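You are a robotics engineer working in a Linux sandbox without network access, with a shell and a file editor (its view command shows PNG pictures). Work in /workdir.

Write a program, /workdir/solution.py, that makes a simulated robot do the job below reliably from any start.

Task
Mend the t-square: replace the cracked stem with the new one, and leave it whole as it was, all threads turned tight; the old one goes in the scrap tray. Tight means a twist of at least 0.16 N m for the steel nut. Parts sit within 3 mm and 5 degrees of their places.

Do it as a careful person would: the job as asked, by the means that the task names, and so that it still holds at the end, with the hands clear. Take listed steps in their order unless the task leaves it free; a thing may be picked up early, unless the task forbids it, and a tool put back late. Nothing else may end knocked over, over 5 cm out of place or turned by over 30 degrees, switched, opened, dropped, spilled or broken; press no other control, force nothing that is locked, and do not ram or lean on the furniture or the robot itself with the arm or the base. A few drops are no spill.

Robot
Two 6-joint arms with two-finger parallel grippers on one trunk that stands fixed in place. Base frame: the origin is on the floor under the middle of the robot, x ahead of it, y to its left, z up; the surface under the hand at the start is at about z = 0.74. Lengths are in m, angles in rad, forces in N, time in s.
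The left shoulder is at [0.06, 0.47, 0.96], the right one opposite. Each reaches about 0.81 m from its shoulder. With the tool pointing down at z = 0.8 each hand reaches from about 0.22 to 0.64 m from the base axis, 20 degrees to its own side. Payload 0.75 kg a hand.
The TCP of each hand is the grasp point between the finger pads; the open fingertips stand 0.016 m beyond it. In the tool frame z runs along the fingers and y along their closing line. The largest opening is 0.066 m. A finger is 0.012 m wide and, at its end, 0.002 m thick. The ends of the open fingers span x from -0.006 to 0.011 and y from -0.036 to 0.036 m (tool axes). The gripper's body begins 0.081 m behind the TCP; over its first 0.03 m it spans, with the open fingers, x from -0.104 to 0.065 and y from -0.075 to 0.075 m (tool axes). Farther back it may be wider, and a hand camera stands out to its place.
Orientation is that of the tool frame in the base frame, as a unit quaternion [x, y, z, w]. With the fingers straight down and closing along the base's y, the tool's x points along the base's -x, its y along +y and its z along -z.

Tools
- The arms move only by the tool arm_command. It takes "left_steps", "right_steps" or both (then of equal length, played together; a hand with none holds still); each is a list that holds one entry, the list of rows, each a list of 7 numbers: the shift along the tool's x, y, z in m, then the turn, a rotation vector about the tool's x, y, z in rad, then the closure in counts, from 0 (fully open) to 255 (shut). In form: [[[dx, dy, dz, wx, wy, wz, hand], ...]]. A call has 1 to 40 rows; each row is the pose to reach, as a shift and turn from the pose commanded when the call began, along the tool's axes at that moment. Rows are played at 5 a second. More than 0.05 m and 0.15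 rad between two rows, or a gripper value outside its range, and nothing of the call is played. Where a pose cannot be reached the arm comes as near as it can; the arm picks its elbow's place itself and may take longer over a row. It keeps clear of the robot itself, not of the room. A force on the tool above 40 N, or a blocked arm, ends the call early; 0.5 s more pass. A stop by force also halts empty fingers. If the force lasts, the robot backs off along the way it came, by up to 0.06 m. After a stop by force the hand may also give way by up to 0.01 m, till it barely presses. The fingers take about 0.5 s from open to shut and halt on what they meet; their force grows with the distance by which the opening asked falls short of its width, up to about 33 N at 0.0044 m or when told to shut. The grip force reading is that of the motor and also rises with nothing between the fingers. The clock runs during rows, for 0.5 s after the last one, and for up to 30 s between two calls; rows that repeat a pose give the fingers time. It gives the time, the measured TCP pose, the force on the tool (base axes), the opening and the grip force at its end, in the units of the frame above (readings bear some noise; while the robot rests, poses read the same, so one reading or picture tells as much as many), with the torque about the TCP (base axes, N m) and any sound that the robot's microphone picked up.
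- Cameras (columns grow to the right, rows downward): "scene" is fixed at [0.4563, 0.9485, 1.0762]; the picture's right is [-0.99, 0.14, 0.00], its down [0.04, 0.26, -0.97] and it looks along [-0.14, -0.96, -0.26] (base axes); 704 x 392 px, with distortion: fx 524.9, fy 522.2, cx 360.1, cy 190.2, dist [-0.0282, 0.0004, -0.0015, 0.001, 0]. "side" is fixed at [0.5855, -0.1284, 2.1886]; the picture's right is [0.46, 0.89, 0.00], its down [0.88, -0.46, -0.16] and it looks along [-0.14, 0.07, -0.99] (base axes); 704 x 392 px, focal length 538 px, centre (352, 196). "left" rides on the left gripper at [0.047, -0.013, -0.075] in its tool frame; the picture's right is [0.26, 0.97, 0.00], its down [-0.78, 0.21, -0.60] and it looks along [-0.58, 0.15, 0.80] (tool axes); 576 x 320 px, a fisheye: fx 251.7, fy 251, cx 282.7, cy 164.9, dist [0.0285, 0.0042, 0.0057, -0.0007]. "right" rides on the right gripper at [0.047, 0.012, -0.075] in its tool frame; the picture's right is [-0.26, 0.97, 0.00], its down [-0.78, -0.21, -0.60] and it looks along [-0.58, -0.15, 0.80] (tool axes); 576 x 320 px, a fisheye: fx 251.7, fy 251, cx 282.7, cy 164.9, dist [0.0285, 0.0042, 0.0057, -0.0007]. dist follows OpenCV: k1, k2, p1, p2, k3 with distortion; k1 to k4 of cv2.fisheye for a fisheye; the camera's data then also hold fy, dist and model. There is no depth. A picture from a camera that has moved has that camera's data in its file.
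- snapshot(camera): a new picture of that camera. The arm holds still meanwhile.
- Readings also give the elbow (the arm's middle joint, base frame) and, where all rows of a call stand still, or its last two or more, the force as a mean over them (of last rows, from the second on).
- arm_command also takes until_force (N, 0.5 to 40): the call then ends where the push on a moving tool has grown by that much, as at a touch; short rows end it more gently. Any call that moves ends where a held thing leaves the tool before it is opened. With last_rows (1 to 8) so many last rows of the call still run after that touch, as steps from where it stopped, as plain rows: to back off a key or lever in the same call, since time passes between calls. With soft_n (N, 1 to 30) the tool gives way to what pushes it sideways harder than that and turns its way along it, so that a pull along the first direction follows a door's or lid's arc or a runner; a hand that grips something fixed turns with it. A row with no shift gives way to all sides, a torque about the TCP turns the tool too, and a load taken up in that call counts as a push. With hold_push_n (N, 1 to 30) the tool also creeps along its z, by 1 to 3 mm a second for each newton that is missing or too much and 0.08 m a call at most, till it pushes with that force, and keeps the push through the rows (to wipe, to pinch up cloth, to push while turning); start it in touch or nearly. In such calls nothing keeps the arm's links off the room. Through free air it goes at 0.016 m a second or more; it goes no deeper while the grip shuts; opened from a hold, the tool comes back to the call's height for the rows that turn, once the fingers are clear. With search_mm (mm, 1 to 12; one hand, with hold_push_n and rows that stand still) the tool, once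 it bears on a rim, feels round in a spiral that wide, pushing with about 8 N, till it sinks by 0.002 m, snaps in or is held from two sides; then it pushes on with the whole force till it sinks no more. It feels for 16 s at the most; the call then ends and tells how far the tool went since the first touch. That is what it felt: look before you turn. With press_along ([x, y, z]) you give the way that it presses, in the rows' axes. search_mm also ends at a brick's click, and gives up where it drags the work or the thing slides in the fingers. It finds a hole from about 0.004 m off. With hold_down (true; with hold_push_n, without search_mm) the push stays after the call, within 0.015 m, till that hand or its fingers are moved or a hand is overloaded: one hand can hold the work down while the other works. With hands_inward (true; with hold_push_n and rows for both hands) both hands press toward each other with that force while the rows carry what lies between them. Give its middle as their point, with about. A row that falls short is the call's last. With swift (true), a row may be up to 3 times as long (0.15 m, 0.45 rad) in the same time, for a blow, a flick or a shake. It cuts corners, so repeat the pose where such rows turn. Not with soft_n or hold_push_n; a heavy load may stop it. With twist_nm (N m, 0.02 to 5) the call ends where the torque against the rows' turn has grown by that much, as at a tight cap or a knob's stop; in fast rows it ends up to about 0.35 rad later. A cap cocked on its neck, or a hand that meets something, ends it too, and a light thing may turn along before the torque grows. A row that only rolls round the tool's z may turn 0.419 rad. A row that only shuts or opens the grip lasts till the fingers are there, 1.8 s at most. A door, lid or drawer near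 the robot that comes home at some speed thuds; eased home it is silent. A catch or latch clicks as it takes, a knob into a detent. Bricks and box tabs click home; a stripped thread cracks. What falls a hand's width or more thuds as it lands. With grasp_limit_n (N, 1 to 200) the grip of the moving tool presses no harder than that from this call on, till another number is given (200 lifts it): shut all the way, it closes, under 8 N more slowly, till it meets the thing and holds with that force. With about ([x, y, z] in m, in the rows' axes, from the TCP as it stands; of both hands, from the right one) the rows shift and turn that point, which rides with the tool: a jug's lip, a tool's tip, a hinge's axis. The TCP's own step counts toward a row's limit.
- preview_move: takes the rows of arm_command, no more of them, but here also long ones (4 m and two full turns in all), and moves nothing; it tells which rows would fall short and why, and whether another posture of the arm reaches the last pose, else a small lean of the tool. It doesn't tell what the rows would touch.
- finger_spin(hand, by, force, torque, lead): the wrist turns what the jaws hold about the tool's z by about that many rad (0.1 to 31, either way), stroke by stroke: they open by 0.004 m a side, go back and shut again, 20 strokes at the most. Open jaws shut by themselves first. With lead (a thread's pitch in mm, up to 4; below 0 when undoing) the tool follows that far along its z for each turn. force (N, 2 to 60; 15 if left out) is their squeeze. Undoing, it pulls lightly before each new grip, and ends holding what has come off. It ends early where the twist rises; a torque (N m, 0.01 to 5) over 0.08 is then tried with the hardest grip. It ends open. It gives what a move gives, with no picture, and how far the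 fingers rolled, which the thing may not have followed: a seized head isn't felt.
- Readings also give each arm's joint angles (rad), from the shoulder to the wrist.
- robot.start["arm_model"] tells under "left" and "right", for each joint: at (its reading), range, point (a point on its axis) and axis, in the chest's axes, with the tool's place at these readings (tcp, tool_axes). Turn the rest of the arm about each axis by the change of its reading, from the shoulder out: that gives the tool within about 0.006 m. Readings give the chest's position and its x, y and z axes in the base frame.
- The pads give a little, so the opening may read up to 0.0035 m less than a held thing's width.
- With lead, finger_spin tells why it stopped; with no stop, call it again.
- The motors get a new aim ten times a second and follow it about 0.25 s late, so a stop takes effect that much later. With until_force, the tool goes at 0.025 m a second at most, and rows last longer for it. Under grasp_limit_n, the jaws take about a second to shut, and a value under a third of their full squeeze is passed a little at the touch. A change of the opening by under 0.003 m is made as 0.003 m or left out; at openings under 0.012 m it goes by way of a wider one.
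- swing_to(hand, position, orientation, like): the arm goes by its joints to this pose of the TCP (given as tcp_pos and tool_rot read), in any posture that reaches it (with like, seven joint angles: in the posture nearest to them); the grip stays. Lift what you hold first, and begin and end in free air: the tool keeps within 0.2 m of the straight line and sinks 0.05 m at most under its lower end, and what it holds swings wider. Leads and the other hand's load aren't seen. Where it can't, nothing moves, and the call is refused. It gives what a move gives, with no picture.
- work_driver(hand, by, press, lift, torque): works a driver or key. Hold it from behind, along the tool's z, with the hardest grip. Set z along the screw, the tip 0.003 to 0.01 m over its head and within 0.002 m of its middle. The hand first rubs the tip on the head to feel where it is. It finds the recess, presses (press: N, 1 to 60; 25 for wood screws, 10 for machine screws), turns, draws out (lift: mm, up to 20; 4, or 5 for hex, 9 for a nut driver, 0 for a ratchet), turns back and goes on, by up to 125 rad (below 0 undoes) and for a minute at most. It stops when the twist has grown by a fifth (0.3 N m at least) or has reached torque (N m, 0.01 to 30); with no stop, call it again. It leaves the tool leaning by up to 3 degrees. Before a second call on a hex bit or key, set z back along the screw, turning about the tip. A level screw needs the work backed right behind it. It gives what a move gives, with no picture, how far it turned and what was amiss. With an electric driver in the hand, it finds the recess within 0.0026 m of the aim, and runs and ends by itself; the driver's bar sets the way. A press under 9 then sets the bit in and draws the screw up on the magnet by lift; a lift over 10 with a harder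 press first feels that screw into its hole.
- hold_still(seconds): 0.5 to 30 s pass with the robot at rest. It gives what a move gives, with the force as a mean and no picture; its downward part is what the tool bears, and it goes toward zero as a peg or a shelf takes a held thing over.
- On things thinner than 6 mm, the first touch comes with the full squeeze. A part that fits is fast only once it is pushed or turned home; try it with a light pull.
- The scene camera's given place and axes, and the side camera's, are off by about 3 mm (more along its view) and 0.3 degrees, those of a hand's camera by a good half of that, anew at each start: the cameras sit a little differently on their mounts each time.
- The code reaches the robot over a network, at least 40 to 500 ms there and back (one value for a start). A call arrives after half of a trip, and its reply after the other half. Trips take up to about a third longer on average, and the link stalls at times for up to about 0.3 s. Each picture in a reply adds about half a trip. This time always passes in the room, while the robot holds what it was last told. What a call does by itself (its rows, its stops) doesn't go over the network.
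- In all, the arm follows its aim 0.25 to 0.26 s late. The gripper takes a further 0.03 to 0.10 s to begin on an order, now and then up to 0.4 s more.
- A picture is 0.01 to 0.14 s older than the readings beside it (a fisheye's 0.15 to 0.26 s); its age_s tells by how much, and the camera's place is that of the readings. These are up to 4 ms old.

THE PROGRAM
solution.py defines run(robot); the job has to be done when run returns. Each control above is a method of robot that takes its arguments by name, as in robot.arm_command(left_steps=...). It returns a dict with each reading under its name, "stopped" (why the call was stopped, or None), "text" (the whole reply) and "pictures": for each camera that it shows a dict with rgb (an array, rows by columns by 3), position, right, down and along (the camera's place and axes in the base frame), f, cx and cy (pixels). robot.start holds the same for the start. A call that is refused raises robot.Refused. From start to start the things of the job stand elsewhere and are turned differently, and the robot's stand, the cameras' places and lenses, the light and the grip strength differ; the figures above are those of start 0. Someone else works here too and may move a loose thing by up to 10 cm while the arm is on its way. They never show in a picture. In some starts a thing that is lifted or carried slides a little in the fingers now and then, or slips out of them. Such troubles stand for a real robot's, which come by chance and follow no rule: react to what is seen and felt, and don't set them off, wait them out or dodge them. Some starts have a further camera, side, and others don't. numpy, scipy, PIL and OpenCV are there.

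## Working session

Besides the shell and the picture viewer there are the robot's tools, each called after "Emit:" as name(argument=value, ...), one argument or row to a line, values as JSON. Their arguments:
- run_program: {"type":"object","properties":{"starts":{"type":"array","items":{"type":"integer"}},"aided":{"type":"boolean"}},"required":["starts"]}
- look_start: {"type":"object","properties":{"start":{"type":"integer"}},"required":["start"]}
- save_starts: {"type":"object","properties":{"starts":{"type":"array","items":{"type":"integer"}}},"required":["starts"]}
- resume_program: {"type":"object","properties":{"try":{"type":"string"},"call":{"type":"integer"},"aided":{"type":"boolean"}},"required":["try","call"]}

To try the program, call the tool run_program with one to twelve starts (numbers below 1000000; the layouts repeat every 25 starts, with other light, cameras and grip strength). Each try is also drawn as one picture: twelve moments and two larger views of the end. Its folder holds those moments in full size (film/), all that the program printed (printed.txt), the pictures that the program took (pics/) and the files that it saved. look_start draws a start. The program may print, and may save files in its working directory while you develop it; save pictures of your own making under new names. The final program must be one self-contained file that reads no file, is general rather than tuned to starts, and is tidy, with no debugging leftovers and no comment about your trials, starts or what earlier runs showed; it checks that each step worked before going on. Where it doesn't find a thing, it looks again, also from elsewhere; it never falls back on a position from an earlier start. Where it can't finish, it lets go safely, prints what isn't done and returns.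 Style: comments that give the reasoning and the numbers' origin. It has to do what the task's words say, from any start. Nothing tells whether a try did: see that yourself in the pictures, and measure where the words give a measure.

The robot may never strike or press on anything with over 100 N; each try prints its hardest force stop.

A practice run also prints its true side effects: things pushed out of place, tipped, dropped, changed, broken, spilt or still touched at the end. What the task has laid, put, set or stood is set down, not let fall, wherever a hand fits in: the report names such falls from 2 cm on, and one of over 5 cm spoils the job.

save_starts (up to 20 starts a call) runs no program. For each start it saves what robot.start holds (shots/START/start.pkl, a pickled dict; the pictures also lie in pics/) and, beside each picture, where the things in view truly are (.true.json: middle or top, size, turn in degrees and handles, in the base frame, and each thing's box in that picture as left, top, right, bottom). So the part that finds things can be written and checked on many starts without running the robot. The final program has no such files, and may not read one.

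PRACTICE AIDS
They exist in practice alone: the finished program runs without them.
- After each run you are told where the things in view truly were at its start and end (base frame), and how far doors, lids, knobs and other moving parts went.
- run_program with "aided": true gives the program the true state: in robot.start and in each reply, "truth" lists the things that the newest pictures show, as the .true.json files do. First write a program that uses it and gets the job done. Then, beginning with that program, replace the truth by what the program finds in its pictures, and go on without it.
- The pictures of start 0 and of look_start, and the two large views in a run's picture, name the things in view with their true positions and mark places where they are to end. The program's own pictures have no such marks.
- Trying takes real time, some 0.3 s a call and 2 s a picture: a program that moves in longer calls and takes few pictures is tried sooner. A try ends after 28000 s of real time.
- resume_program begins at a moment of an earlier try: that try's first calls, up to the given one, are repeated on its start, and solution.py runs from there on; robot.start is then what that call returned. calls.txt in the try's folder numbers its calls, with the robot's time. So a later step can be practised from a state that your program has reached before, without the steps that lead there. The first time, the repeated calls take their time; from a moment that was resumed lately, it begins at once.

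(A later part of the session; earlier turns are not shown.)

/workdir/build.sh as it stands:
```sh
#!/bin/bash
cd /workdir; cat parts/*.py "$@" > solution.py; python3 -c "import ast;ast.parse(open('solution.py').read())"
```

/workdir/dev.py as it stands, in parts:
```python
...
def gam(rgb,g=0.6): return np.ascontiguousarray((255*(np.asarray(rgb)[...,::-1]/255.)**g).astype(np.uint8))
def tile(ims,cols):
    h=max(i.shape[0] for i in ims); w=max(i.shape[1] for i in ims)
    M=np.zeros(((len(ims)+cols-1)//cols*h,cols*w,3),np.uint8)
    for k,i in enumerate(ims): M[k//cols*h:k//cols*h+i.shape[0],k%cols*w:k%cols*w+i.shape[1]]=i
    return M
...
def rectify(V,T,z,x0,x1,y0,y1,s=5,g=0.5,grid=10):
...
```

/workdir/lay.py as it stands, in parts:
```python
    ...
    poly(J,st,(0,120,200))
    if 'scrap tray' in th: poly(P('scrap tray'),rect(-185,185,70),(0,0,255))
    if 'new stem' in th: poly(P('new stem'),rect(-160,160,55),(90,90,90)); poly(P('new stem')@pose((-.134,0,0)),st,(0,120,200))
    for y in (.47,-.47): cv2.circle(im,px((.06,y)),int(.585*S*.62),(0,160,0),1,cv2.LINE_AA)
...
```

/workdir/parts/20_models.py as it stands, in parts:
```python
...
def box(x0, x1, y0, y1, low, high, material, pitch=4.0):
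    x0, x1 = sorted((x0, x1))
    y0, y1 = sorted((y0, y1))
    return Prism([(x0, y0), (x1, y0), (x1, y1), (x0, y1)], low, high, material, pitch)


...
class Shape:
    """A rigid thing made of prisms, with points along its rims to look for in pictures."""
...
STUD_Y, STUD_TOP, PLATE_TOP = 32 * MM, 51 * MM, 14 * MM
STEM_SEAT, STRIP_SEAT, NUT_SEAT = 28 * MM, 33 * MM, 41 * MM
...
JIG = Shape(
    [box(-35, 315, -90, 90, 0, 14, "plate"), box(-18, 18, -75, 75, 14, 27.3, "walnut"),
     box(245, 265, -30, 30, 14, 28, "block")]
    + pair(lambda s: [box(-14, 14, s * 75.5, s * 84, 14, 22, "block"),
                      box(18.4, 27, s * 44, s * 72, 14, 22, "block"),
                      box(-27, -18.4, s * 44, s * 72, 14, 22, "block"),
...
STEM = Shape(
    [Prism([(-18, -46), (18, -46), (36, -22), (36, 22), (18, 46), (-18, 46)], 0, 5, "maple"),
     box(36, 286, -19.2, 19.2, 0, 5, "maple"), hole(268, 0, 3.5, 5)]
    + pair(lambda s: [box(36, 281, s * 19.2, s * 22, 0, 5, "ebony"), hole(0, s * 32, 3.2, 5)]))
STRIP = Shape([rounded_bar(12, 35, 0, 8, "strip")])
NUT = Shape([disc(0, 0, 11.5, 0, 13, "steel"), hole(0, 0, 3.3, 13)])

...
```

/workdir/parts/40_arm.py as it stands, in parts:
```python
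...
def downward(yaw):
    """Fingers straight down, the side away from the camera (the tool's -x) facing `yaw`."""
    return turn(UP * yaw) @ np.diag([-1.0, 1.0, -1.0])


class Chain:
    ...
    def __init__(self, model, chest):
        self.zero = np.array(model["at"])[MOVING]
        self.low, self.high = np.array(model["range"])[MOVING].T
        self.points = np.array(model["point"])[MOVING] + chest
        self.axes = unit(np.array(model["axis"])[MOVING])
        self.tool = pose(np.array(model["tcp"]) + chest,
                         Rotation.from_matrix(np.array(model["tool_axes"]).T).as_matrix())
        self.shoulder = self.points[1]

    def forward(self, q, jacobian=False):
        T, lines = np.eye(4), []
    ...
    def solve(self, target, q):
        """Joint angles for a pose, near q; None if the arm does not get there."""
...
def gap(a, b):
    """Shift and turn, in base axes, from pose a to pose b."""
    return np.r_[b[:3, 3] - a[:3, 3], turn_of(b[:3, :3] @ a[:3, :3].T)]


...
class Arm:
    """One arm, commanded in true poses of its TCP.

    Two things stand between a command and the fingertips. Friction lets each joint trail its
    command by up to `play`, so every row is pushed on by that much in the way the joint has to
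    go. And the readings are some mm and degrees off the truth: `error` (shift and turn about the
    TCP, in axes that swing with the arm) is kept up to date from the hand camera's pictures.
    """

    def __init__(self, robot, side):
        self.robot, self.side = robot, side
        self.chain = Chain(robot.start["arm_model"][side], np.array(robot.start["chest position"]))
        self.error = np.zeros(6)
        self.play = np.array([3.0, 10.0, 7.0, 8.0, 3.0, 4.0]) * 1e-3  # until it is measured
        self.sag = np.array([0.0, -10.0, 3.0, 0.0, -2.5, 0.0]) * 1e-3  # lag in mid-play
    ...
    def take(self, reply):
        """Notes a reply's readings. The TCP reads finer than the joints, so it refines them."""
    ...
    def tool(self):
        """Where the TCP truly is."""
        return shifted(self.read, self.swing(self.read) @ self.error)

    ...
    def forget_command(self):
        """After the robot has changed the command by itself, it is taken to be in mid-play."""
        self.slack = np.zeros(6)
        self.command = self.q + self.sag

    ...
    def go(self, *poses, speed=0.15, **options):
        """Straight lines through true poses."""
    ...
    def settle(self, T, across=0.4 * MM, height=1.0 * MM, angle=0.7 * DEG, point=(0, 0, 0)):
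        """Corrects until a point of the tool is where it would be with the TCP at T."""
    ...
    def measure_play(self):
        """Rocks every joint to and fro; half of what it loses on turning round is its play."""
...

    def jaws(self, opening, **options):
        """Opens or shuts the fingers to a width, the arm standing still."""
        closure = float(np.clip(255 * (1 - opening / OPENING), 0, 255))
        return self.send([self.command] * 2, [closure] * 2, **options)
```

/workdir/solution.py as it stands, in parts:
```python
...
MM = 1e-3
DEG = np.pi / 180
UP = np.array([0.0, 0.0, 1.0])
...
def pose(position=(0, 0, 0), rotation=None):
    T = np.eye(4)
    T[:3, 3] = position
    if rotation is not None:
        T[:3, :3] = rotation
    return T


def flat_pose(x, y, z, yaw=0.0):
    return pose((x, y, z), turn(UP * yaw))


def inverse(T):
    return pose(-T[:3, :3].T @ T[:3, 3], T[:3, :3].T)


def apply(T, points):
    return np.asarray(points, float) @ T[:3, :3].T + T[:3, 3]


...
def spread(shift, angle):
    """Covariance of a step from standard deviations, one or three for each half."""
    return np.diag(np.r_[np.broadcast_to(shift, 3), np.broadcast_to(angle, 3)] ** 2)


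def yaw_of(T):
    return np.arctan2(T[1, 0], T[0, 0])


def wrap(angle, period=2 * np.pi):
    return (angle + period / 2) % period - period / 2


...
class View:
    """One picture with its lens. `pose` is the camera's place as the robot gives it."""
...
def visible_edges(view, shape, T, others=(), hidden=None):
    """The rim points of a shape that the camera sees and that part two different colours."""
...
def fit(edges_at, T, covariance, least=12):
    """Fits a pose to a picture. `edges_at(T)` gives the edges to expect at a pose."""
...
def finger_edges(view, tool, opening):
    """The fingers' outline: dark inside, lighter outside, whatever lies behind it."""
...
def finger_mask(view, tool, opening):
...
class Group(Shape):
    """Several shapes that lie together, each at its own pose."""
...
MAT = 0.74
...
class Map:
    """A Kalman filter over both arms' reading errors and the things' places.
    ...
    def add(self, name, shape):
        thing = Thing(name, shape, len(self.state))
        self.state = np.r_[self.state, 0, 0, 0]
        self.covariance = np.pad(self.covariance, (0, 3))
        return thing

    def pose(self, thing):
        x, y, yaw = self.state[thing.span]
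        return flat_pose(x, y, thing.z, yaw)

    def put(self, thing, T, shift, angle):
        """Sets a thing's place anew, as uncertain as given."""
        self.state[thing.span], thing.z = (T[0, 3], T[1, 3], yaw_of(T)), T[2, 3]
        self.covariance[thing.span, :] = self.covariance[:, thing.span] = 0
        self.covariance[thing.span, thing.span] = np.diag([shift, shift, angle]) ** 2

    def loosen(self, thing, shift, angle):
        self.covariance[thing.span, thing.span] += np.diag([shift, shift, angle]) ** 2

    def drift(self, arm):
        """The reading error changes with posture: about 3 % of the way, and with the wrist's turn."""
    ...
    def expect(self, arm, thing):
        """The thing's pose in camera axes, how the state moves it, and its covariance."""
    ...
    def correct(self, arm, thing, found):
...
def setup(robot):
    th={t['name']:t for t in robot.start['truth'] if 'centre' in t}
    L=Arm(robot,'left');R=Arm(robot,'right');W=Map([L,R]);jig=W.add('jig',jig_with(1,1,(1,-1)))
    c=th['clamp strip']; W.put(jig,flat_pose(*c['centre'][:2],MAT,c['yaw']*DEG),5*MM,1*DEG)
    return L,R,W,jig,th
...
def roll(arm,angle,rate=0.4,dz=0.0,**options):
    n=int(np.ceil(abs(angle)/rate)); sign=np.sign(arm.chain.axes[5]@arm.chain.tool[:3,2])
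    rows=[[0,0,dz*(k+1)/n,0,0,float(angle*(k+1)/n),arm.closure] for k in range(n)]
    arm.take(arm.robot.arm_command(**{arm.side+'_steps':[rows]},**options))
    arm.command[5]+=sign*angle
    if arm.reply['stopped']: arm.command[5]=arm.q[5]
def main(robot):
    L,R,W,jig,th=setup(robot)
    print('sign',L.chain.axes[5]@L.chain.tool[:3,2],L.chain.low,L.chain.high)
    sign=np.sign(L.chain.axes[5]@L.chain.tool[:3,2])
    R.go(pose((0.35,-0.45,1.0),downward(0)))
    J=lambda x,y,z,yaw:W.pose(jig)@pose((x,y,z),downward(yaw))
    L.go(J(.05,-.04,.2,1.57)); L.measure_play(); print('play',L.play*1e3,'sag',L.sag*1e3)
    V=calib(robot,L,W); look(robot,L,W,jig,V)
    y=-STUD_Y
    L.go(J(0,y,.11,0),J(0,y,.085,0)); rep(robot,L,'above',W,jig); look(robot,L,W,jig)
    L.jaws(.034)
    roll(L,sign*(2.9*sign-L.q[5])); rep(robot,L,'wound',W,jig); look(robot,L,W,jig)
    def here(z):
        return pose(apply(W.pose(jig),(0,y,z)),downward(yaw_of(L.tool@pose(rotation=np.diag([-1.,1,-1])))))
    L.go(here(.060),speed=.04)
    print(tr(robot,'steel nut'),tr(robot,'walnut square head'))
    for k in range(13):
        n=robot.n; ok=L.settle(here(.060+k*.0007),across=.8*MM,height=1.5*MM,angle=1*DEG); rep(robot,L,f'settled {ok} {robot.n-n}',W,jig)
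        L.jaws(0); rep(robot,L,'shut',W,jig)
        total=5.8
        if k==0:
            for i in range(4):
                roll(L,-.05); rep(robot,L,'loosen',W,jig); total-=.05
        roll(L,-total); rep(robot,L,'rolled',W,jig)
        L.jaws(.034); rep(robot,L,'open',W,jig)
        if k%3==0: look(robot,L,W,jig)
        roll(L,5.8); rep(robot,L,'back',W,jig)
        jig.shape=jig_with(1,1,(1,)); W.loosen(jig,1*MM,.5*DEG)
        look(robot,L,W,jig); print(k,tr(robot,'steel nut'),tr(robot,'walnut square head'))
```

View /workdir/v/lay.png

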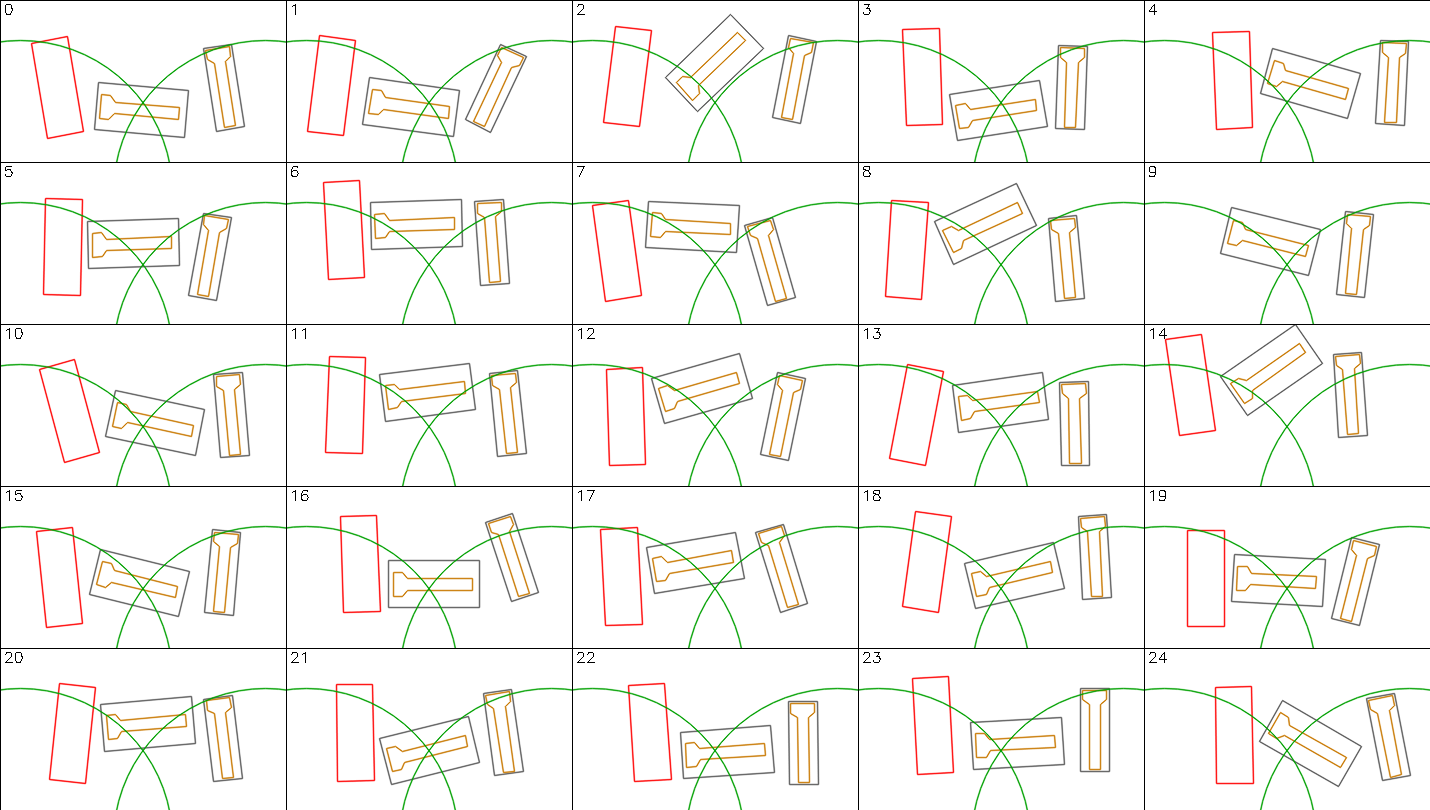

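```bash
cd /workdir && cat > harness.py <<'EOF'


# ======== development harness (not part of the final program)
import pickle,io,base64,zlib
LOG=[]
class Spy:
    def __init__(s,robot,n=0): s.r=robot; s.start=robot.start; s.Refused=robot.Refused; s.n=n; s.last=robot.start; s.seen=robot.start.get('truth',[])
    def __getattr__(s,name):
        def call(**kw):
            r=getattr(s.r,name)(**kw); s.n+=1; s.last=r
            if r.get('truth'): s.seen=r['truth']
            LOG.append((s.n,name,kw,r)); return r
        return call
SPY=None
def tr(*names):
    return [(t['name'][:9],t['centre'],t['yaw'],t['tilt']) for t in SPY.seen if t['name'] in names and 'centre' in t]
def extra(r):
    return [l for l in r['text'].split('\n') if not any(l.startswith(k) for k in ('left_','right_','chest','time','left joints','right joints'))]
def note(*a): print(f'[{SPY.n}]',*a)
def rep(arm,tag,frame=None):
    r=arm.reply; T=arm.tool if frame is None else inverse(frame)@arm.tool
    note(f'{tag} t={r["time"]} tcp',np.round(T[:3,3]*1e3,1),'tilt',np.round(T[:2,2]/DEG,1),'j6 %.2f'%arm.q[5],'w',arm.opening,'F',r.get(arm.side+'_mean force',r[arm.side+'_force']),'Mz',r[arm.side+'_ft_torque'][2],'g',r[arm.side+'_grasp_force'],r['stopped'] or '',extra(r) or '')
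class P(pickle.Pickler):
    def persistent_id(s,o):
        if o is SPY: return 'SPY'
        if isinstance(o,type) and globals().get(o.__name__) is o and o.__module__==P.__module__: return o.__name__
        if isinstance(o,Shape):
            for k,v in globals().items():
                if v is o: return k
class U(pickle.Unpickler):
    def persistent_load(s,k): return globals()[k]
def checkpoint(job,name):
    b=io.BytesIO(); P(b,protocol=2).dump((SPY.n,job)); open(f'cp_{name}.pkl','wb').write(b.getvalue()); note('checkpoint',name)
RESUME=None
def run(robot):
    global SPY
    np.set_printoptions(precision=2,suppress=True,linewidth=200)
    SPY=Spy(robot)
    try:
        if RESUME:
            SPY.n,job=U(io.BytesIO(zlib.decompress(base64.b64decode(RESUME)))).load()
        else: job=Job(SPY)
        main(job)
    finally: pickle.dump(LOG,open('log.pkl','wb'))
EOF
cat > res.py <<'EOF'
import sys,base64,zlib,pickletools,re
d,name=sys.argv[1:3]
b=open(f'/workdir/runs/{d}/cp_{name}.pkl','rb').read()
open('/workdir/solution.py','a').write('\nRESUME=%r\n'%base64.b64encode(zlib.compress(b)).decode())
print([l for l in open(f'/workdir/runs/{d}/printed.txt') if l.strip().endswith('checkpoint '+name)])
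EOF
python3 - <<'EOF'
import re
s=open('/workdir/parts/40_arm.py').read()
s=s.replace('''    def jaws(self, opening''','''    def roll(self, angle, advance=0.0, rate=0.4, **options):
        """Turns the last joint alone: by `angle` about the tool's z, `rate` rad a row."""
        count = max(1, int(np.ceil(abs(angle) / rate)))
        rows = [[0, 0, advance * k / count, 0, 0, float(angle * k / count), self.closure]
                for k in range(1, count + 1)]
        self.take(self.robot.arm_command(**{self.side + "_steps": [rows]}, **options))
        if self.reply["stopped"]:
            self.forget_command()
        else:
            self.command[5] += angle * self.chain.roll_sense
            if advance:
                ahead = self.chain.forward(self.command) @ pose(UP * advance)
                self.command = self.chain.solve(ahead, self.command)
        return self.reply

    def wind(self, to):
        """Rolls the last joint to a reading."""
        if abs(to - self.q[5]) > 0.05:
            self.roll((to - self.q[5]) * self.chain.roll_sense)

    def jaws(self, opening''')
s=s.replace('''        self.shoulder = self.points[1]
''','''        self.shoulder = self.points[1]
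        self.roll_sense = float(np.sign(self.axes[5] @ self.tool[:3, 2]))
''')
open('/workdir/parts/40_arm.py','w').write(s)
s=open('/workdir/parts/20_models.py').read()
s=s.replace('''NUT = Shape(''','''TRAY = Shape([box(-185, 185, -70, 70, 0, 30, "tray")])
BOARD = Shape([box(-26, 294, -55, 55, 0, 8, "board")])
NUT = Shape(''')
open('/workdir/parts/20_models.py','w').write(s)
EOF
cat > e3.py <<'EOF'
def jig_with(stem,strip,nuts):
    return Group([(JIG,pose())]+[(STEM,pose((0,0,STEM_SEAT)))]*stem+[(STRIP,pose((0,0,STRIP_SEAT)))]*strip+[(NUT,pose((0,s*STUD_Y,NUT_SEAT))) for s in nuts])
class Job:
    def __init__(s,robot):
        s.robot=robot; s.step=0
        th={t['name']:t for t in robot.start['truth'] if 'centre' in t}
        s.L=Arm(robot,'left');s.R=Arm(robot,'right');s.W=W=Map([s.L,s.R]);s.jig=W.add('jig',jig_with(1,1,(1,-1)))
        s.tray=W.add('tray',TRAY); s.new=W.add('new',STEM); s.board=W.add('board',BOARD)
        c=th['clamp strip']; W.put(s.jig,flat_pose(*c['centre'][:2],MAT,c['yaw']*DEG),5*MM,1*DEG)
        c=th['scrap tray']; W.put(s.tray,flat_pose(*c['centre'][:2],MAT,c['yaw']*DEG),5*MM,1*DEG)
        c=th['new stem']; W.put(s.new,flat_pose(*c['centre'][:2],MAT+.02,c['yaw']*DEG)@pose((-.134,0,0)),5*MM,1*DEG)
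    def snap(s,arm):
        V=View(s.robot.snapshot(camera=arm.side)['pictures'][arm.side]); s.W.drift(arm); return V
    def calib(s,arm):
        V=s.snap(arm)
        if not hasattr(arm,'mount'): arm.mount=inverse(V.pose)@arm.read; arm.mcov=spread(2*MM,.12*DEG)
        f=fit(lambda T:finger_edges(V,T,arm.opening),arm.mount,arm.mcov); note('mount',f.support,inverse(f.T)[:3,3]*1e3)
        if f.support>.6: arm.mount=f.T; arm.mcov=f.covariance
        return V
    def look(s,arm,thing,V=None,others=()):
        W=s.W; V=V or s.snap(arm); T,H,S=W.expect(arm,thing); hid=finger_mask(V,arm.mount,arm.opening)
        f=fit(lambda T:visible_edges(V,thing.shape,T,others,hid),T,S); b=inverse(W.pose(thing))@arm.tool
        if f.support>.4: W.correct(arm,thing,f)
        a=inverse(W.pose(thing))@arm.tool
        note('look',thing.name,'%.2f %d'%(f.support,f.count),'change',np.round(gap(b,a)[:3]*1e3,2),np.round(gap(b,a)[3:]/DEG,2),'err',np.round(arm.error[:3]*1e3,1),np.round(arm.error[3:]/DEG,1))
        KEEP.append((SPY.n,thing.name,V.rgb.astype(np.uint8),{k:v for k,v in V.__dict__.items() if k not in('rgb','log')},arm.mount,arm.opening,W.expect(arm,thing)[0]))
        return V,f
KEEP=[]
def heading(T): return yaw_of(T@pose(rotation=np.diag([-1.,1,-1])))
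def main(s):
    try: steps(s)
    finally: pickle.dump(KEEP,open('keep.pkl','wb'))
def steps(s):
    L,R,W,jig=s.L,s.R,s.W,s.jig
    J=lambda x,y,z,yaw:W.pose(jig)@pose((x,y,z),downward(yaw))
    F=lambda:W.pose(jig)
    here=lambda x,y,z:pose(apply(F(),(x,y,z)),downward(heading(L.tool)))
    loose=dict(across=.8*MM,height=1.5*MM,angle=1*DEG)
    if s.step==0:
        N=lambda x,y,z,yaw:W.pose(s.new)@pose((x,y,z),downward(yaw))
        R.go(N(.2,0,.2,np.pi)); R.measure_play(); V=s.calib(R); s.look(R,s.new,V)
        R.go(N(.2,0,.1,np.pi)); s.look(R,s.new)
        R.go(N(.15,0.05,.06,np.pi*1.4)); s.look(R,s.new)
        R.go(N(.2,0,.15,np.pi))
        L.go(J(.05,-.04,.2,1.57)); L.measure_play()
        V=s.calib(L); s.look(L,jig,V)
        left=[1,-1]
        for side in (-1,1):
            y=side*STUD_Y
            L.go(here(0,y,.11),here(0,y,.085)); s.look(L,jig)
            L.jaws(.034); L.wind(-2.9); s.look(L,jig)
            L.go(here(0,y,.060),speed=.04)
            left.remove(side); jig.shape=jig_with(1,1,left)
            for k in range(7):
                L.settle(here(0,y,.060+k*.0009),**loose)
                L.jaws(0); L.roll(-5.8); rep(L,'rolled',F())
                if k==6: break
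                L.jaws(.034); L.roll(5.8); W.loosen(jig,1*MM,.5*DEG)
                if k%2==0: s.look(L,jig)
            L.go(here(0,y,.085),speed=.04); rep(L,'lifted',F()); s.look(L,jig); note(tr('steel nut','walnut square head'))
            L.wind(0)
            x=.08+.05*(side>0)
            L.go(here(x,-.06,.085),here(x,-.06,.040)); s.look(L,jig); L.settle(here(x,-.06,.037),**loose)
            L.go(here(x,-.06,.0325),speed=.03); rep(L,'placed',F()); L.jaws(.034)
            L.go(here(x,-.06,.085)); s.look(L,jig); note(tr('steel nut','walnut square head'))
        s.step=1; checkpoint(s,'nuts')
    if s.step==1:
        L.go(J(0,0,.10,np.pi/2)); s.look(L,jig); L.jaws(.04)
        L.go(J(0,0,.07,np.pi/2)); s.look(L,jig)
        L.go(J(0,0,.0515,np.pi/2),speed=.04); L.settle(J(0,0,.051,np.pi/2),**loose); rep(L,'at strip',F()); s.look(L,jig)
        L.jaws(0); rep(L,'shut',F()); jig.shape=jig_with(1,0,())
        for z in (.056,.062,.068,.075):
            L.go(J(0,0,z,np.pi/2),speed=.04); rep(L,'up',F()); s.look(L,jig); note(tr('clamp strip','walnut square head'))
        L.go(J(.1,.06,.075,np.pi/2),J(.1,.06,.075,0),J(.1,.06,.038,0)); s.look(L,jig); L.settle(J(.1,.06,.036,0),**loose)
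        L.go(J(.1,.06,.032,0),speed=.03); rep(L,'placed',F()); L.jaws(.04); L.go(J(.1,.06,.085,0)); s.look(L,jig); note(tr('clamp strip'))
        L.go(J(.06,0,.085,np.pi)); s.look(L,jig); L.jaws(.06)
        s.step=2; checkpoint(s,'strip')
    if s.step==2:
        L.go(J(.048,0,.06,np.pi)); s.look(L,jig)
        L.go(J(.048,0,.042,np.pi),speed=.04); L.settle(J(.048,0,.041,np.pi),**loose); rep(L,'at stem',F()); s.look(L,jig)
        L.jaws(0); rep(L,'shut',F()); jig.shape=jig_with(0,0,())
        for z in (.046,.054,.062,.072):
            L.go(J(.048,0,z,np.pi),speed=.04); rep(L,'up',F()); s.look(L,jig); note(tr('cracked stem','walnut square head'))
        s.step=3; checkpoint(s,'stem')
        Y=lambda x,z,yaw:W.pose(s.tray)@flat_pose(0,0,0,yaw)@pose((x,0,z),downward(np.pi))
        yaw=0 if abs(wrap(yaw_of(W.pose(s.tray))-yaw_of(F())))<np.pi/2 else np.pi
        L.go(Y(-.086,.075,yaw)); s.look(L,s.tray); note(tr('cracked stem'))
        L.go(Y(-.086,.03,yaw)); s.look(L,s.tray); L.go(Y(-.086,.022,yaw),speed=.03); rep(L,'tray'); s.look(L,s.tray); note(tr('cracked stem'))
        L.jaws(.056); L.go(Y(-.086,.15,yaw)); s.look(L,s.tray); note(tr('cracked stem'))
        L.go(J(.06,0,.085,np.pi)); s.look(L,jig)
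        L.go(J(.04,0,.055,np.pi)); s.look(L,jig)
        L.go(J(.06,0,.1,np.pi))
        s.step=4; checkpoint(s,'tray')
EOF
./build.sh harness.py e3.py
```

```text
(no output)
```

Emit:
run_program(
  starts=[1],
  aided=true,
)

```text
start 1: the program ran to its end; ended at 307 s after 202 calls; force stops 0; side effects: none; picture: runs/007_start1/film.png
truly, at the start (base frame, m): setting jig middle [0.39, 0.069, 0.754], turned -98.0 degrees; walnut square head middle [0.408, 0.208, 0.772], turned -98.0 degrees; new stem middle [0.461, -0.255, 0.762], turned 155.0 degrees; clamp strip middle [0.408, 0.208, 0.777], turned -98.0 degrees; steel nut middle [0.377, 0.212, 0.787], turned -98.0 degrees; steel nut middle [0.44, 0.204, 0.787], turned -98.0 degrees; cracked stem middle [0.391, 0.075, 0.771], turned -98.0 degrees; scrap tray top [0.471, 0.376, 0.744], turned -7.0 degrees; scrap tray middle [0.471, 0.376, 0.755], turned -7.0 degrees; spare stem board middle [0.461, -0.255, 0.75], turned 155.0 degrees
truly, at the end (base frame, m): setting jig middle [0.39, 0.069, 0.754], turned -98.0 degrees; walnut square head middle [0.409, 0.208, 0.772], turned -98.0 degrees; new stem middle [0.461, -0.255, 0.762], turned 155.0 degrees; clamp strip middle [0.455, 0.099, 0.758], turned 172.0 degrees; steel nut middle [0.34, 0.137, 0.76], turned -112.0 degrees; steel nut middle [0.331, 0.087, 0.76], turned -106.0 degrees; cracked stem middle [0.472, 0.38, 0.746], turned 173.0 degrees; scrap tray top [0.471, 0.375, 0.744], turned -7.0 degrees; spare stem board middle [0.461, -0.255, 0.75], turned 155.0 degrees; scrap tray middle [0.471, 0.375, 0.755], turned -7.0 degrees
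  1.4  1.8]
[178] at stem t=280.1 tcp [47.9 -0.7 41.8] tilt [-0.2  0. ] j6 2.20 w 0.06 F [0.8, -0.1, 1.2] Mz 0.01 g 0.2  
[179] look jig 0.59 91 change [-0.29  0.26 -0.08] [-0.03  0.06  0.17] err [-2.9  1.8  2.2] [-1.8  1.5  1.9]
[180] shut t=282.3 tcp [48.  -0.4 41.4] tilt [-0.1  0.1] j6 2.19 w 0.043 F [0.89, -0.49, 3.75] Mz 0.04 g 26.6  
[181] up t=283.4 tcp [46.7 -1.3 42.1] tilt [-0.3 -0.3] j6 2.18 w 0.043 F [0.5, -0.4, -3.3] Mz -0.02 g 26.2  
[182] look jig 0.38 24 change [0. 0. 0.] [0. 0. 0.] err [-2.9  1.8  2.2] [-1.8  1.5  1.9]
[182] [('walnut sq', [0.408, 0.208, 0.772], -98.0, 0), ('cracked s', [0.389, 0.076, 0.771], -98.0, 0)]
[183] up t=285.0 tcp [47.2 -0.3 53.5] tilt [-0.2 -0.1] j6 2.18 w 0.043 F [0.7, -0.3, -3.2] Mz -0.03 g 26.4  
[184] look jig 0.26 21 change [0. 0. 0.] [0. 0. 0.] err [-2.9  1.8  2.2] [-1.8  1.5  1.9]
[184] [('walnut sq', [0.408, 0.208, 0.772], -98.0, 0), ('cracked s', [0.391, 0.075, 0.783], -98.0, 0)]
[185] up t=286.6 tcp [47.2 -0.1 60.7] tilt [-0.2 -0.3] j6 2.18 w 0.043 F [-0.1, 0.8, -3.9] Mz -0.02 g 26.5  
[186] look jig 0.27 23 change [0. 0. 0.] [0. 0. 0.] err [-2.9  1.8  2.2] [-1.8  1.5  1.9]
[186] [('walnut sq', [0.408, 0.208, 0.772], -98.0, 0), ('cracked s', [0.391, 0.075, 0.79], -98.0, 0)]
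[187] up t=288.2 tcp [49.4  1.4 73.2] tilt [0.4 0.4] j6 2.18 w 0.043 F [1.1, -0.8, -2.4] Mz -0.01 g 26.0  
[188] look jig 0.25 21 change [0. 0. 0.] [0. 0. 0.] err [-2.9  1.8  2.2] [-1.8  1.5  1.9]
[188] [('walnut sq', [0.409, 0.208, 0.772], -98.0, 0), ('cracked s', [0.392, 0.073, 0.804], -98.0, 1)]
[188] checkpoint stem
[190] look tray 0.38 16 change [0. 0. 0.] [0. 0. 0.] err [-2.9  1.8  2.2] [-1.8  1.5  1.9]
[190] [('cracked s', [0.472, 0.374, 0.808], 173.0, 1)]
[192] look tray 0.87 33 change [ 0.7  -0.19 -0.24] [-0.17 -0.31 -0.43] err [-2.5  1.8  2. ] [-2.   1.2  1.6]
[193] tray t=295.7 tcp [556.2 365.1 761.8] tilt [ 0.3 -0.1] j6 0.09 w 0.043 F [1.8, 0.1, 4.2] Mz 0.03 g 25.4  
[194] look tray 0.76 28 change [-0.02  0.02 -0.08] [-0.05  0.07  0.04] err [-2.5  1.8  1.9] [-2.   1.2  1.6]
[194] [('cracked s', [0.472, 0.375, 0.751], 173.0, 0)]
[197] look tray 0.88 46 change [ 2.3   1.06 -0.71] [-0.15 -0.1   0.1 ] err [-0.4  3.   1.2] [-2.2  1.1  1.7]
[197] [('cracked s', [0.472, 0.38, 0.746], 173.0, 0)]
[199] look jig 0.67 76 change [ 1.86 -2.37  1.41] [-0.34  1.14 -0.41] err [-1.   0.5  2.6] [-1.4  2.   1.4]
[201] look jig 0.73 74 change [-1.28 -0.29 -0.09] [ 0.38 -0.06  0.18] err [-1.7  1.6  2.5] [-1.3  1.7  1.6]
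[202] checkpoint tray
```

```bash
cd /workdir && grep -v rolled runs/007_start1/printed.txt | cut -c1-170 | head -75
```

```text
[8] mount 0.8505747126436781 [ 47.06  13.94 -75.  ]
[8] look new 0.94 275 change [-4.32 -0.15 -2.46] [1.29 3.66 0.2 ] err [ 1.4 -2.5 -2.5] [-3.8 -0.6  0.2]
[10] look new 0.91 270 change [ 1.38 -0.1   0.66] [ 0.35 -0.27  0.91] err [ 0.5 -1.5 -1.8] [-3.8 -0.2  1.2]
[12] look new 0.84 172 change [ 2.71 -0.14  1.9 ] [-0.21 -0.2   0.24] err [-1.4  0.2  0.1] [-3.5 -0.2  1.5]
[21] mount 0.8620689655172413 [ 48.11 -11.86 -76.34]
[21] look jig 0.85 482 change [-5.38 -2.55  3.25] [-2.44 -0.73  0.91] err [-3.6  1.7  3.3] [-2.1  1.4  0.9]
[23] look jig 0.66 215 change [-0.45  1.07 -1.33] [0.49 0.2  0.66] err [-2.7  2.6  1.9] [-1.7  1.1  1.6]
[26] look jig 0.72 211 change [0.36 0.9  0.12] [-0.83  0.33  0.25] err [-1.8  2.7  2. ] [-1.8  2.   1.9]
[33] look jig 0.67 147 change [-0.57  0.21 -0.15] [0.09 0.07 0.13] err [-1.9  3.   1.9] [-1.7  1.9  1.9]
[46] look jig 0.67 156 change [ 0.06 -0.58  0.1 ] [ 0.09  0.05 -0.48] err [-1.9  3.   2. ] [-1.6  1.9  1.9]
[58] look jig 0.71 157 change [0.65 0.73 0.15] [-0.07 -0.13  0.39] err [-1.9  2.9  2.1] [-1.8  1.9  1.9]
[72] lifted t=120.5 tcp [ -1.2 -33.5  80.7] tilt [-0.2 -0.3] j6 2.92 w 0.0217 F [0.5, -0.2, -3.8] Mz -0.01 g 25.5  
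[73] look jig 0.54 90 change [-0.14 -0.47  0.09] [-0.09  0.03 -0.23] err [-2.1  2.8  2.2] [-1.8  2.   1.9]
[73] [('walnut sq', [0.408, 0.208, 0.772], -97.0, 0), ('steel nut', [0.375, 0.213, 0.807], 55.0, 1), ('steel nut', [0.44, 0.204, 0.787], -97.0, 0)]
[76] look jig 0.77 145 change [-1.24 -1.28  0.4 ] [ 0.71 -0.22  0.01] err [-3.8  2.7  2.6] [-1.5  1.3  2. ]
[80] placed t=129.8 tcp [ 79.9 -58.9  34. ] tilt [ 0.1 -0.1] j6 0.18 w 0.0217 F [1.7, -1.1, 6.4] Mz 0.02 g 25.7  
[83] look jig 0.80 204 change [ 0.65 -0.2   0.11] [-0.06 -0.01 -0.24] err [-3.5  2.   2.7] [-1.5  1.3  1.7]
[83] [('walnut sq', [0.408, 0.208, 0.772], -97.0, 0), ('steel nut', [0.34, 0.137, 0.76], -112.0, 0), ('steel nut', [0.44, 0.204, 0.787], -97.0, 0)]
[85] look jig 0.78 222 change [ 0.74  1.27 -0.31] [-0.04 -0.24 -0.15] err [-2.1  1.8  2.4] [-1.8  1.3  1.7]
[88] look jig 0.70 350 change [ 0.33  0.53 -0.42] [-0.43  0.05 -0.01] err [-1.5  1.7  2. ] [-1.9  1.7  1.7]
[95] look jig 0.65 231 change [ 0.35  0.13 -0.06] [-0.12  0.24  0.41] err [-1.3  1.5  2. ] [-1.8  1.9  1.8]
[109] look jig 0.63 259 change [-0.51 -0.76  0.25] [ 0.07 -0.06  0.13] err [-1.4  1.5  2.2] [-1.8  1.8  1.8]
[127] look jig 0.64 248 change [-0.18  0.29  0.03] [ 0.   -0.05 -0.08] err [-1.4  1.5  2.2] [-1.8  1.8  1.8]
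[136] lifted t=228.4 tcp [-0.5 30.2 80.4] tilt [-0.2 -0.5] j6 2.91 w 0.0217 F [0.5, 0.0, -3.4] Mz 0.04 g 26.3  
[137] look jig 0.66 184 change [-0.15  0.2  -0.7 ] [-0.1  -0.23 -0.19] err [-1.3  1.7  1.5] [-2.1  1.8  1.7]
[137] [('walnut sq', [0.408, 0.208, 0.772], -98.0, 0), ('steel nut', [0.34, 0.137, 0.76], -112.0, 0), ('steel nut', [0.439, 0.204, 0.809], 61.0, 1)]
[140] look jig 0.73 164 change [-2.25 -0.9   1.02] [ 0.53 -0.01  0.21] err [-3.5  2.3  2.6] [-1.7  1.4  2.1]
[143] placed t=237.3 tcp [130.6 -60.5  32.8] tilt [ 0.1 -0.3] j6 0.33 w 0.0217 F [1.0, 0.4, 1.3] Mz 0.0 g 25.7  
[146] look jig 0.76 195 change [ 0.63 -0.26 -0.06] [-0.04 -0.07 -0.28] err [-3.1  1.7  2.5] [-1.8  1.4  1.8]
[146] [('walnut sq', [0.408, 0.208, 0.772], -98.0, 0), ('steel nut', [0.34, 0.137, 0.76], -112.0, 0), ('steel nut', [0.331, 0.087, 0.76], -106.0, 0)]
[146] checkpoint nuts
[148] look jig 0.77 261 change [ 0.81  0.18 -0.8 ] [ 0.27  0.03 -0.07] err [-2.7  1.   1.7] [-1.6  1.1  1.7]
[151] look jig 0.72 213 change [-0.23  0.41  0.25] [-0.05  0.05  0.06] err [-2.5  1.4  1.9] [-1.6  1.2  1.8]
[152] at strip t=247.1 tcp [ 0.2 -0.2 51.7] tilt [-0.   0.2] j6 0.53 w 0.0398 F [1.1, -0.5, 2.2] Mz 0.01 g 0.0  
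[153] look jig 0.65 157 change [-0.25  0.34 -0.18] [-0.01  0.09  0.14] err [-2.3  1.8  1.8] [-1.5  1.3  1.9]
[154] shut t=248.8 tcp [-0.3 -0.5 50.7] tilt [-0.2 -0. ] j6 0.53 w 0.023 F [-0.2, 0.61, 2.43] Mz 0.02 g 26.0  
[155] up t=249.8 tcp [-0.5 -1.  52.9] tilt [-0.5 -0.6] j6 0.53 w 0.023 F [-0.5, -0.4, -3.0] Mz -0.04 g 26.1  
[156] look jig 0.71 144 change [-0.06  0.01 -0.04] [0.02 0.01 0.04] err [-2.3  1.9  1.7] [-1.5  1.2  2. ]
[156] [('walnut sq', [0.408, 0.208, 0.772], -98.0, 0), ('clamp str', [0.408, 0.208, 0.779], -98.0, 1)]
[157] up t=251.5 tcp [ 0.5  0.9 61.7] tilt [0.2 0.1] j6 0.51 w 0.023 F [4.1, -2.4, -1.9] Mz 0.0 g 26.7  
[158] look jig 0.75 163 change [-0.01 -0.88 -0.1 ] [-0.02 -0.06 -0.01] err [-3.1  1.5  1.6] [-1.6  1.2  2. ]
[158] [('walnut sq', [0.409, 0.208, 0.772], -98.0, 0), ('clamp str', [0.409, 0.207, 0.788], -98.0, 0)]
[159] up t=252.9 tcp [-1.1 -1.1 68. ] tilt [-0.1 -0.3] j6 0.52 w 0.023 F [0.3, 0.5, -4.1] Mz -0.01 g 26.5  
[160] look jig 0.65 154 change [ 0.34 -0.    0.06] [ 0.05 -0.1   0.04] err [-3.   1.1  1.7] [-1.6  1.1  2. ]
[160] [('walnut sq', [0.409, 0.208, 0.772], -98.0, 0), ('clamp str', [0.409, 0.208, 0.794], -97.0, 0)]
[161] up t=254.4 tcp [-0.   0.7 75.3] tilt [-0.1  0.2] j6 0.52 w 0.023 F [0.8, -0.5, -2.7] Mz 0.01 g 25.8  
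[162] look jig 0.65 160 change [-0.13 -0.05  0.  ] [ 0.    0.03 -0.02] err [-3.1  1.2  1.7] [-1.6  1.1  2. ]
[162] [('walnut sq', [0.409, 0.208, 0.772], -98.0, 0), ('clamp str', [0.41, 0.207, 0.801], -98.0, 0)]
[164] look jig 0.87 78 change [-0.39  0.91  0.8 ] [-0.51 -0.37 -0.35] err [-2.6  1.9  2.5] [-2.2  1.4  1.6]
[168] placed t=264.6 tcp [101.2  60.1  32.5] tilt [0.2 0.3] j6 -0.94 w 0.023 F [-2.3, 1.2, 0.9] Mz -0.05 g 26.2  
[171] look jig 0.91 125 change [-0.54 -0.38  0.14] [-0.   -0.01 -0.11] err [-3.3  2.   2.6] [-2.2  1.4  1.4]
[171] [('clamp str', [0.455, 0.099, 0.758], 172.0, 0)]
[174] look jig 0.77 111 change [ 0.74 -0.24 -0.29] [0.07 0.32 0.29] err [-3.   1.3  2.3] [-1.9  1.5  1.7]
[175] checkpoint strip
[177] look jig 0.66 106 change [-0.05  0.06 -0.02] [0.1  0.01 0.03] err [-3.   1.4  2.3] [-1.8  1.4  1.8]
[178] at stem t=280.1 tcp [47.9 -0.7 41.8] tilt [-0.2  0. ] j6 2.20 w 0.06 F [0.8, -0.1, 1.2] Mz 0.01 g 0.2  
[179] look jig 0.59 91 change [-0.29  0.26 -0.08] [-0.03  0.06  0.17] err [-2.9  1.8  2.2] [-1.8  1.5  1.9]
[180] shut t=282.3 tcp [48.  -0.4 41.4] tilt [-0.1  0.1] j6 2.19 w 0.043 F [0.89, -0.49, 3.75] Mz 0.04 g 26.6  
[181] up t=283.4 tcp [46.7 -1.3 42.1] tilt [-0.3 -0.3] j6 2.18 w 0.043 F [0.5, -0.4, -3.3] Mz -0.02 g 26.2  
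[182] look jig 0.38 24 change [0. 0. 0.] [0. 0. 0.] err [-2.9  1.8  2.2] [-1.8  1.5  1.9]
[182] [('walnut sq', [0.408, 0.208, 0.772], -98.0, 0), ('cracked s', [0.389, 0.076, 0.771], -98.0, 0)]
[183] up t=285.0 tcp [47.2 -0.3 53.5] tilt [-0.2 -0.1] j6 2.18 w 0.043 F [0.7, -0.3, -3.2] Mz -0.03 g 26.4  
[184] look jig 0.26 21 change [0. 0. 0.] [0. 0. 0.] err [-2.9  1.8  2.2] [-1.8  1.5  1.9]
[184] [('walnut sq', [0.408, 0.208, 0.772], -98.0, 0), ('cracked s', [0.391, 0.075, 0.783], -98.0, 0)]
[185] up t=286.6 tcp [47.2 -0.1 60.7] tilt [-0.2 -0.3] j6 2.18 w 0.043 F [-0.1, 0.8, -3.9] Mz -0.02 g 26.5  
[186] look jig 0.27 23 change [0. 0. 0.] [0. 0. 0.] err [-2.9  1.8  2.2] [-1.8  1.5  1.9]
[186] [('walnut sq', [0.408, 0.208, 0.772], -98.0, 0), ('cracked s', [0.391, 0.075, 0.79], -98.0, 0)]
[187] up t=288.2 tcp [49.4  1.4 73.2] tilt [0.4 0.4] j6 2.18 w 0.043 F [1.1, -0.8, -2.4] Mz -0.01 g 26.0  
[188] look jig 0.25 21 change [0. 0. 0.] [0. 0. 0.] err [-2.9  1.8  2.2] [-1.8  1.5  1.9]
[188] [('walnut sq', [0.409, 0.208, 0.772], -98.0, 0), ('cracked s', [0.392, 0.073, 0.804], -98.0, 1)]
[188] checkpoint stem
[190] look tray 0.38 16 change [0. 0. 0.] [0. 0. 0.] err [-2.9  1.8  2.2] [-1.8  1.5  1.9]
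[190] [('cracked s', [0.472, 0.374, 0.808], 173.0, 1)]
[192] look tray 0.87 33 change [ 0.7  -0.19 -0.24] [-0.17 -0.31 -0.43] err [-2.5  1.8  2. ] [-2.   1.2  1.6]
[193] tray t=295.7 tcp [556.2 365.1 761.8] tilt [ 0.3 -0.1] j6 0.09 w 0.043 F [1.8, 0.1, 4.2] Mz 0.03 g 25.4  
```

```bash
cd /workdir && cat >> dev.py <<'EOF'
def keeps(d):
    out={}
    for n,name,rgb,att,mount,opening,T in pickle.load(open(f'/workdir/runs/{d}/keep.pkl','rb')):
        V=View.__new__(View); V.__dict__.update(att); V.rgb=rgb.astype(np.float32); V.log=np.log(cv2.GaussianBlur(V.rgb,(0,0),0.6)+6)
        V.mount,V.opening,V.T,V.name=mount,opening,T,name; out[n]=V
    return out
def label(im,t): cv2.putText(im,str(t),(3,14),0,.5,(0,255,255),1); return im
EOF
python3 - <<'EOF'
from dev import *
K=keeps('007_start1'); print([(n,V.name) for n,V in K.items()])
EOF
```

```text
[(8, 'new'), (10, 'new'), (12, 'new'), (21, 'jig'), (23, 'jig'), (26, 'jig'), (33, 'jig'), (46, 'jig'), (58, 'jig'), (73, 'jig'), (76, 'jig'), (83, 'jig'), (85, 'jig'), (88, 'jig'), (95, 'jig'), (109, 'jig'), (127, 'jig'), (137, 'jig'), (140, 'jig'), (146, 'jig'), (148, 'jig'), (151, 'jig'), (153, 'jig'), (156, 'jig'), (158, 'jig'), (160, 'jig'), (162, 'jig'), (164, 'jig'), (171, 'jig'), (174, 'jig'), (177, 'jig'), (179, 'jig'), (182, 'jig'), (184, 'jig'), (186, 'jig'), (188, 'jig'), (190, 'tray'), (192, 'tray'), (194, 'tray'), (197, 'tray'), (199, 'jig'), (201, 'jig')]
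```

```bash
cd /workdir && python3 - <<'EOF'
from dev import *
K=keeps('007_start1')
cv2.imwrite('v/a.png',tile([label(gam(K[n].rgb,.7),n) for n in (8,10,12,73,83,140,151,162,171,177,186,201)],3))
EOF
```

```text
(no output)
```

View /workdir/v/a.png

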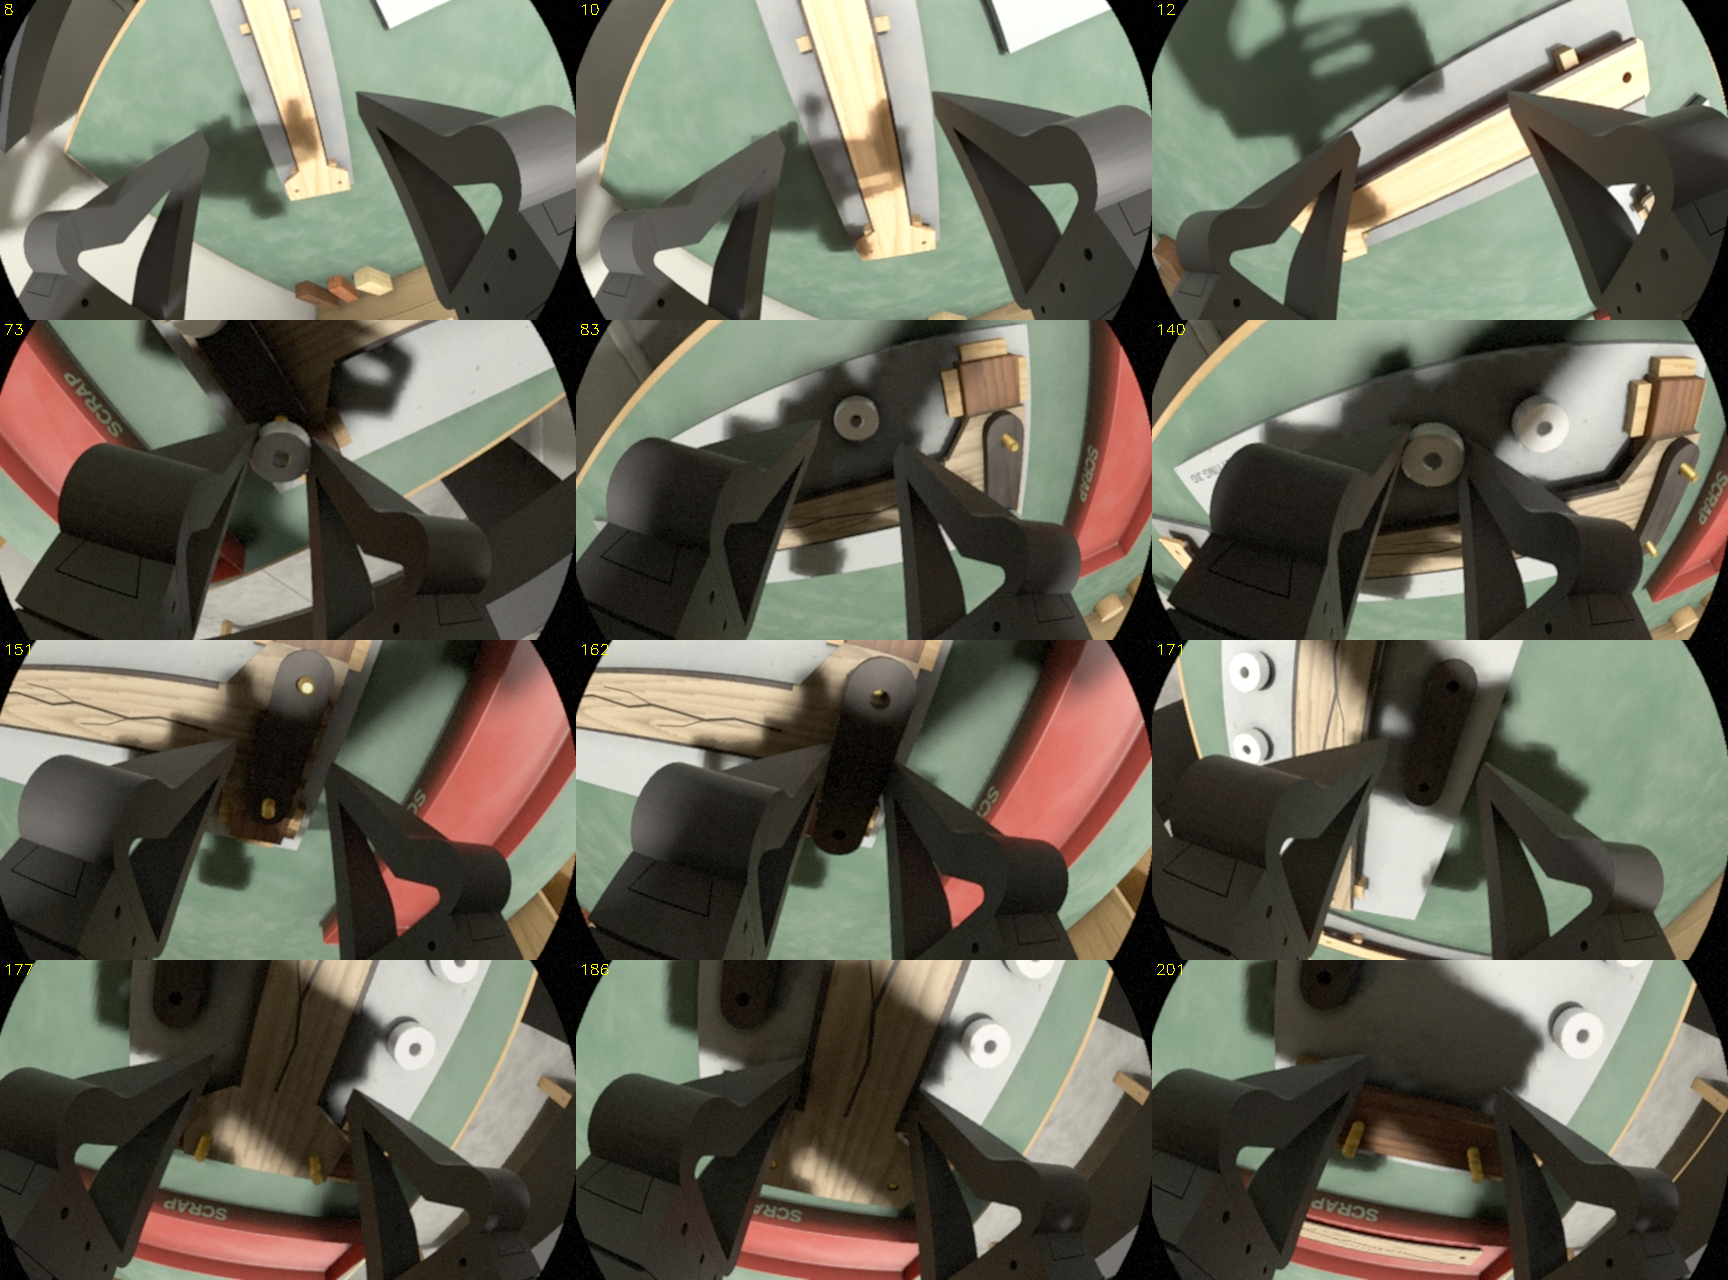

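```bash
cd /workdir && python3 - <<'EOF'
from dev import *
K=keeps('007_start1')
ims=[]
ims.append(label(rectify(K[151],K[151].T,41,-20,20,-52,-12,10,.6,5),'151 z41'))
ims.append(label(rectify(K[151],K[151].T,51,-20,20,-52,-12,10,.6,5),'151 z51'))
ims.append(label(rectify(K[162],K[162].T,65.3,-20,20,-52,-12,10,.6,5),'162 z65'))
ims.append(label(rectify(K[140],K[140].T,27,60,100,-80,-40,10,.8,5),'140 nut z27'))
ims.append(label(rectify(K[10],K[10].T,5,-25,75,-50,50,4,.9),'10 z5'))
ims.append(label(rectify(K[12],K[12].T,5,200,300,-50,50,4,.9),'12 z5'))
ims.append(label(rectify(K[10],K[10].T,5,200,300,-50,50,4,.9),'10 z5'))
V=K[201]; 
# side view of the studs: plane X=0
T=V.T@pose(rotation=np.array([[0,0,1],[1,0,0],[0,1,0.]]))
ims.append(label(rectify(V,T,0,12,52,20,60,10,.5,5),'201 X=0'))
cv2.imwrite('v/a.png',tile(ims,4))
cv2.imwrite('v/b.png',np.vstack([rectify(K[n],K[n].T,z,-60,320,-80,80,3,.9) for n,z in ((8,-12),(12,-12))]))
EOF
```

```text
(no output)
```

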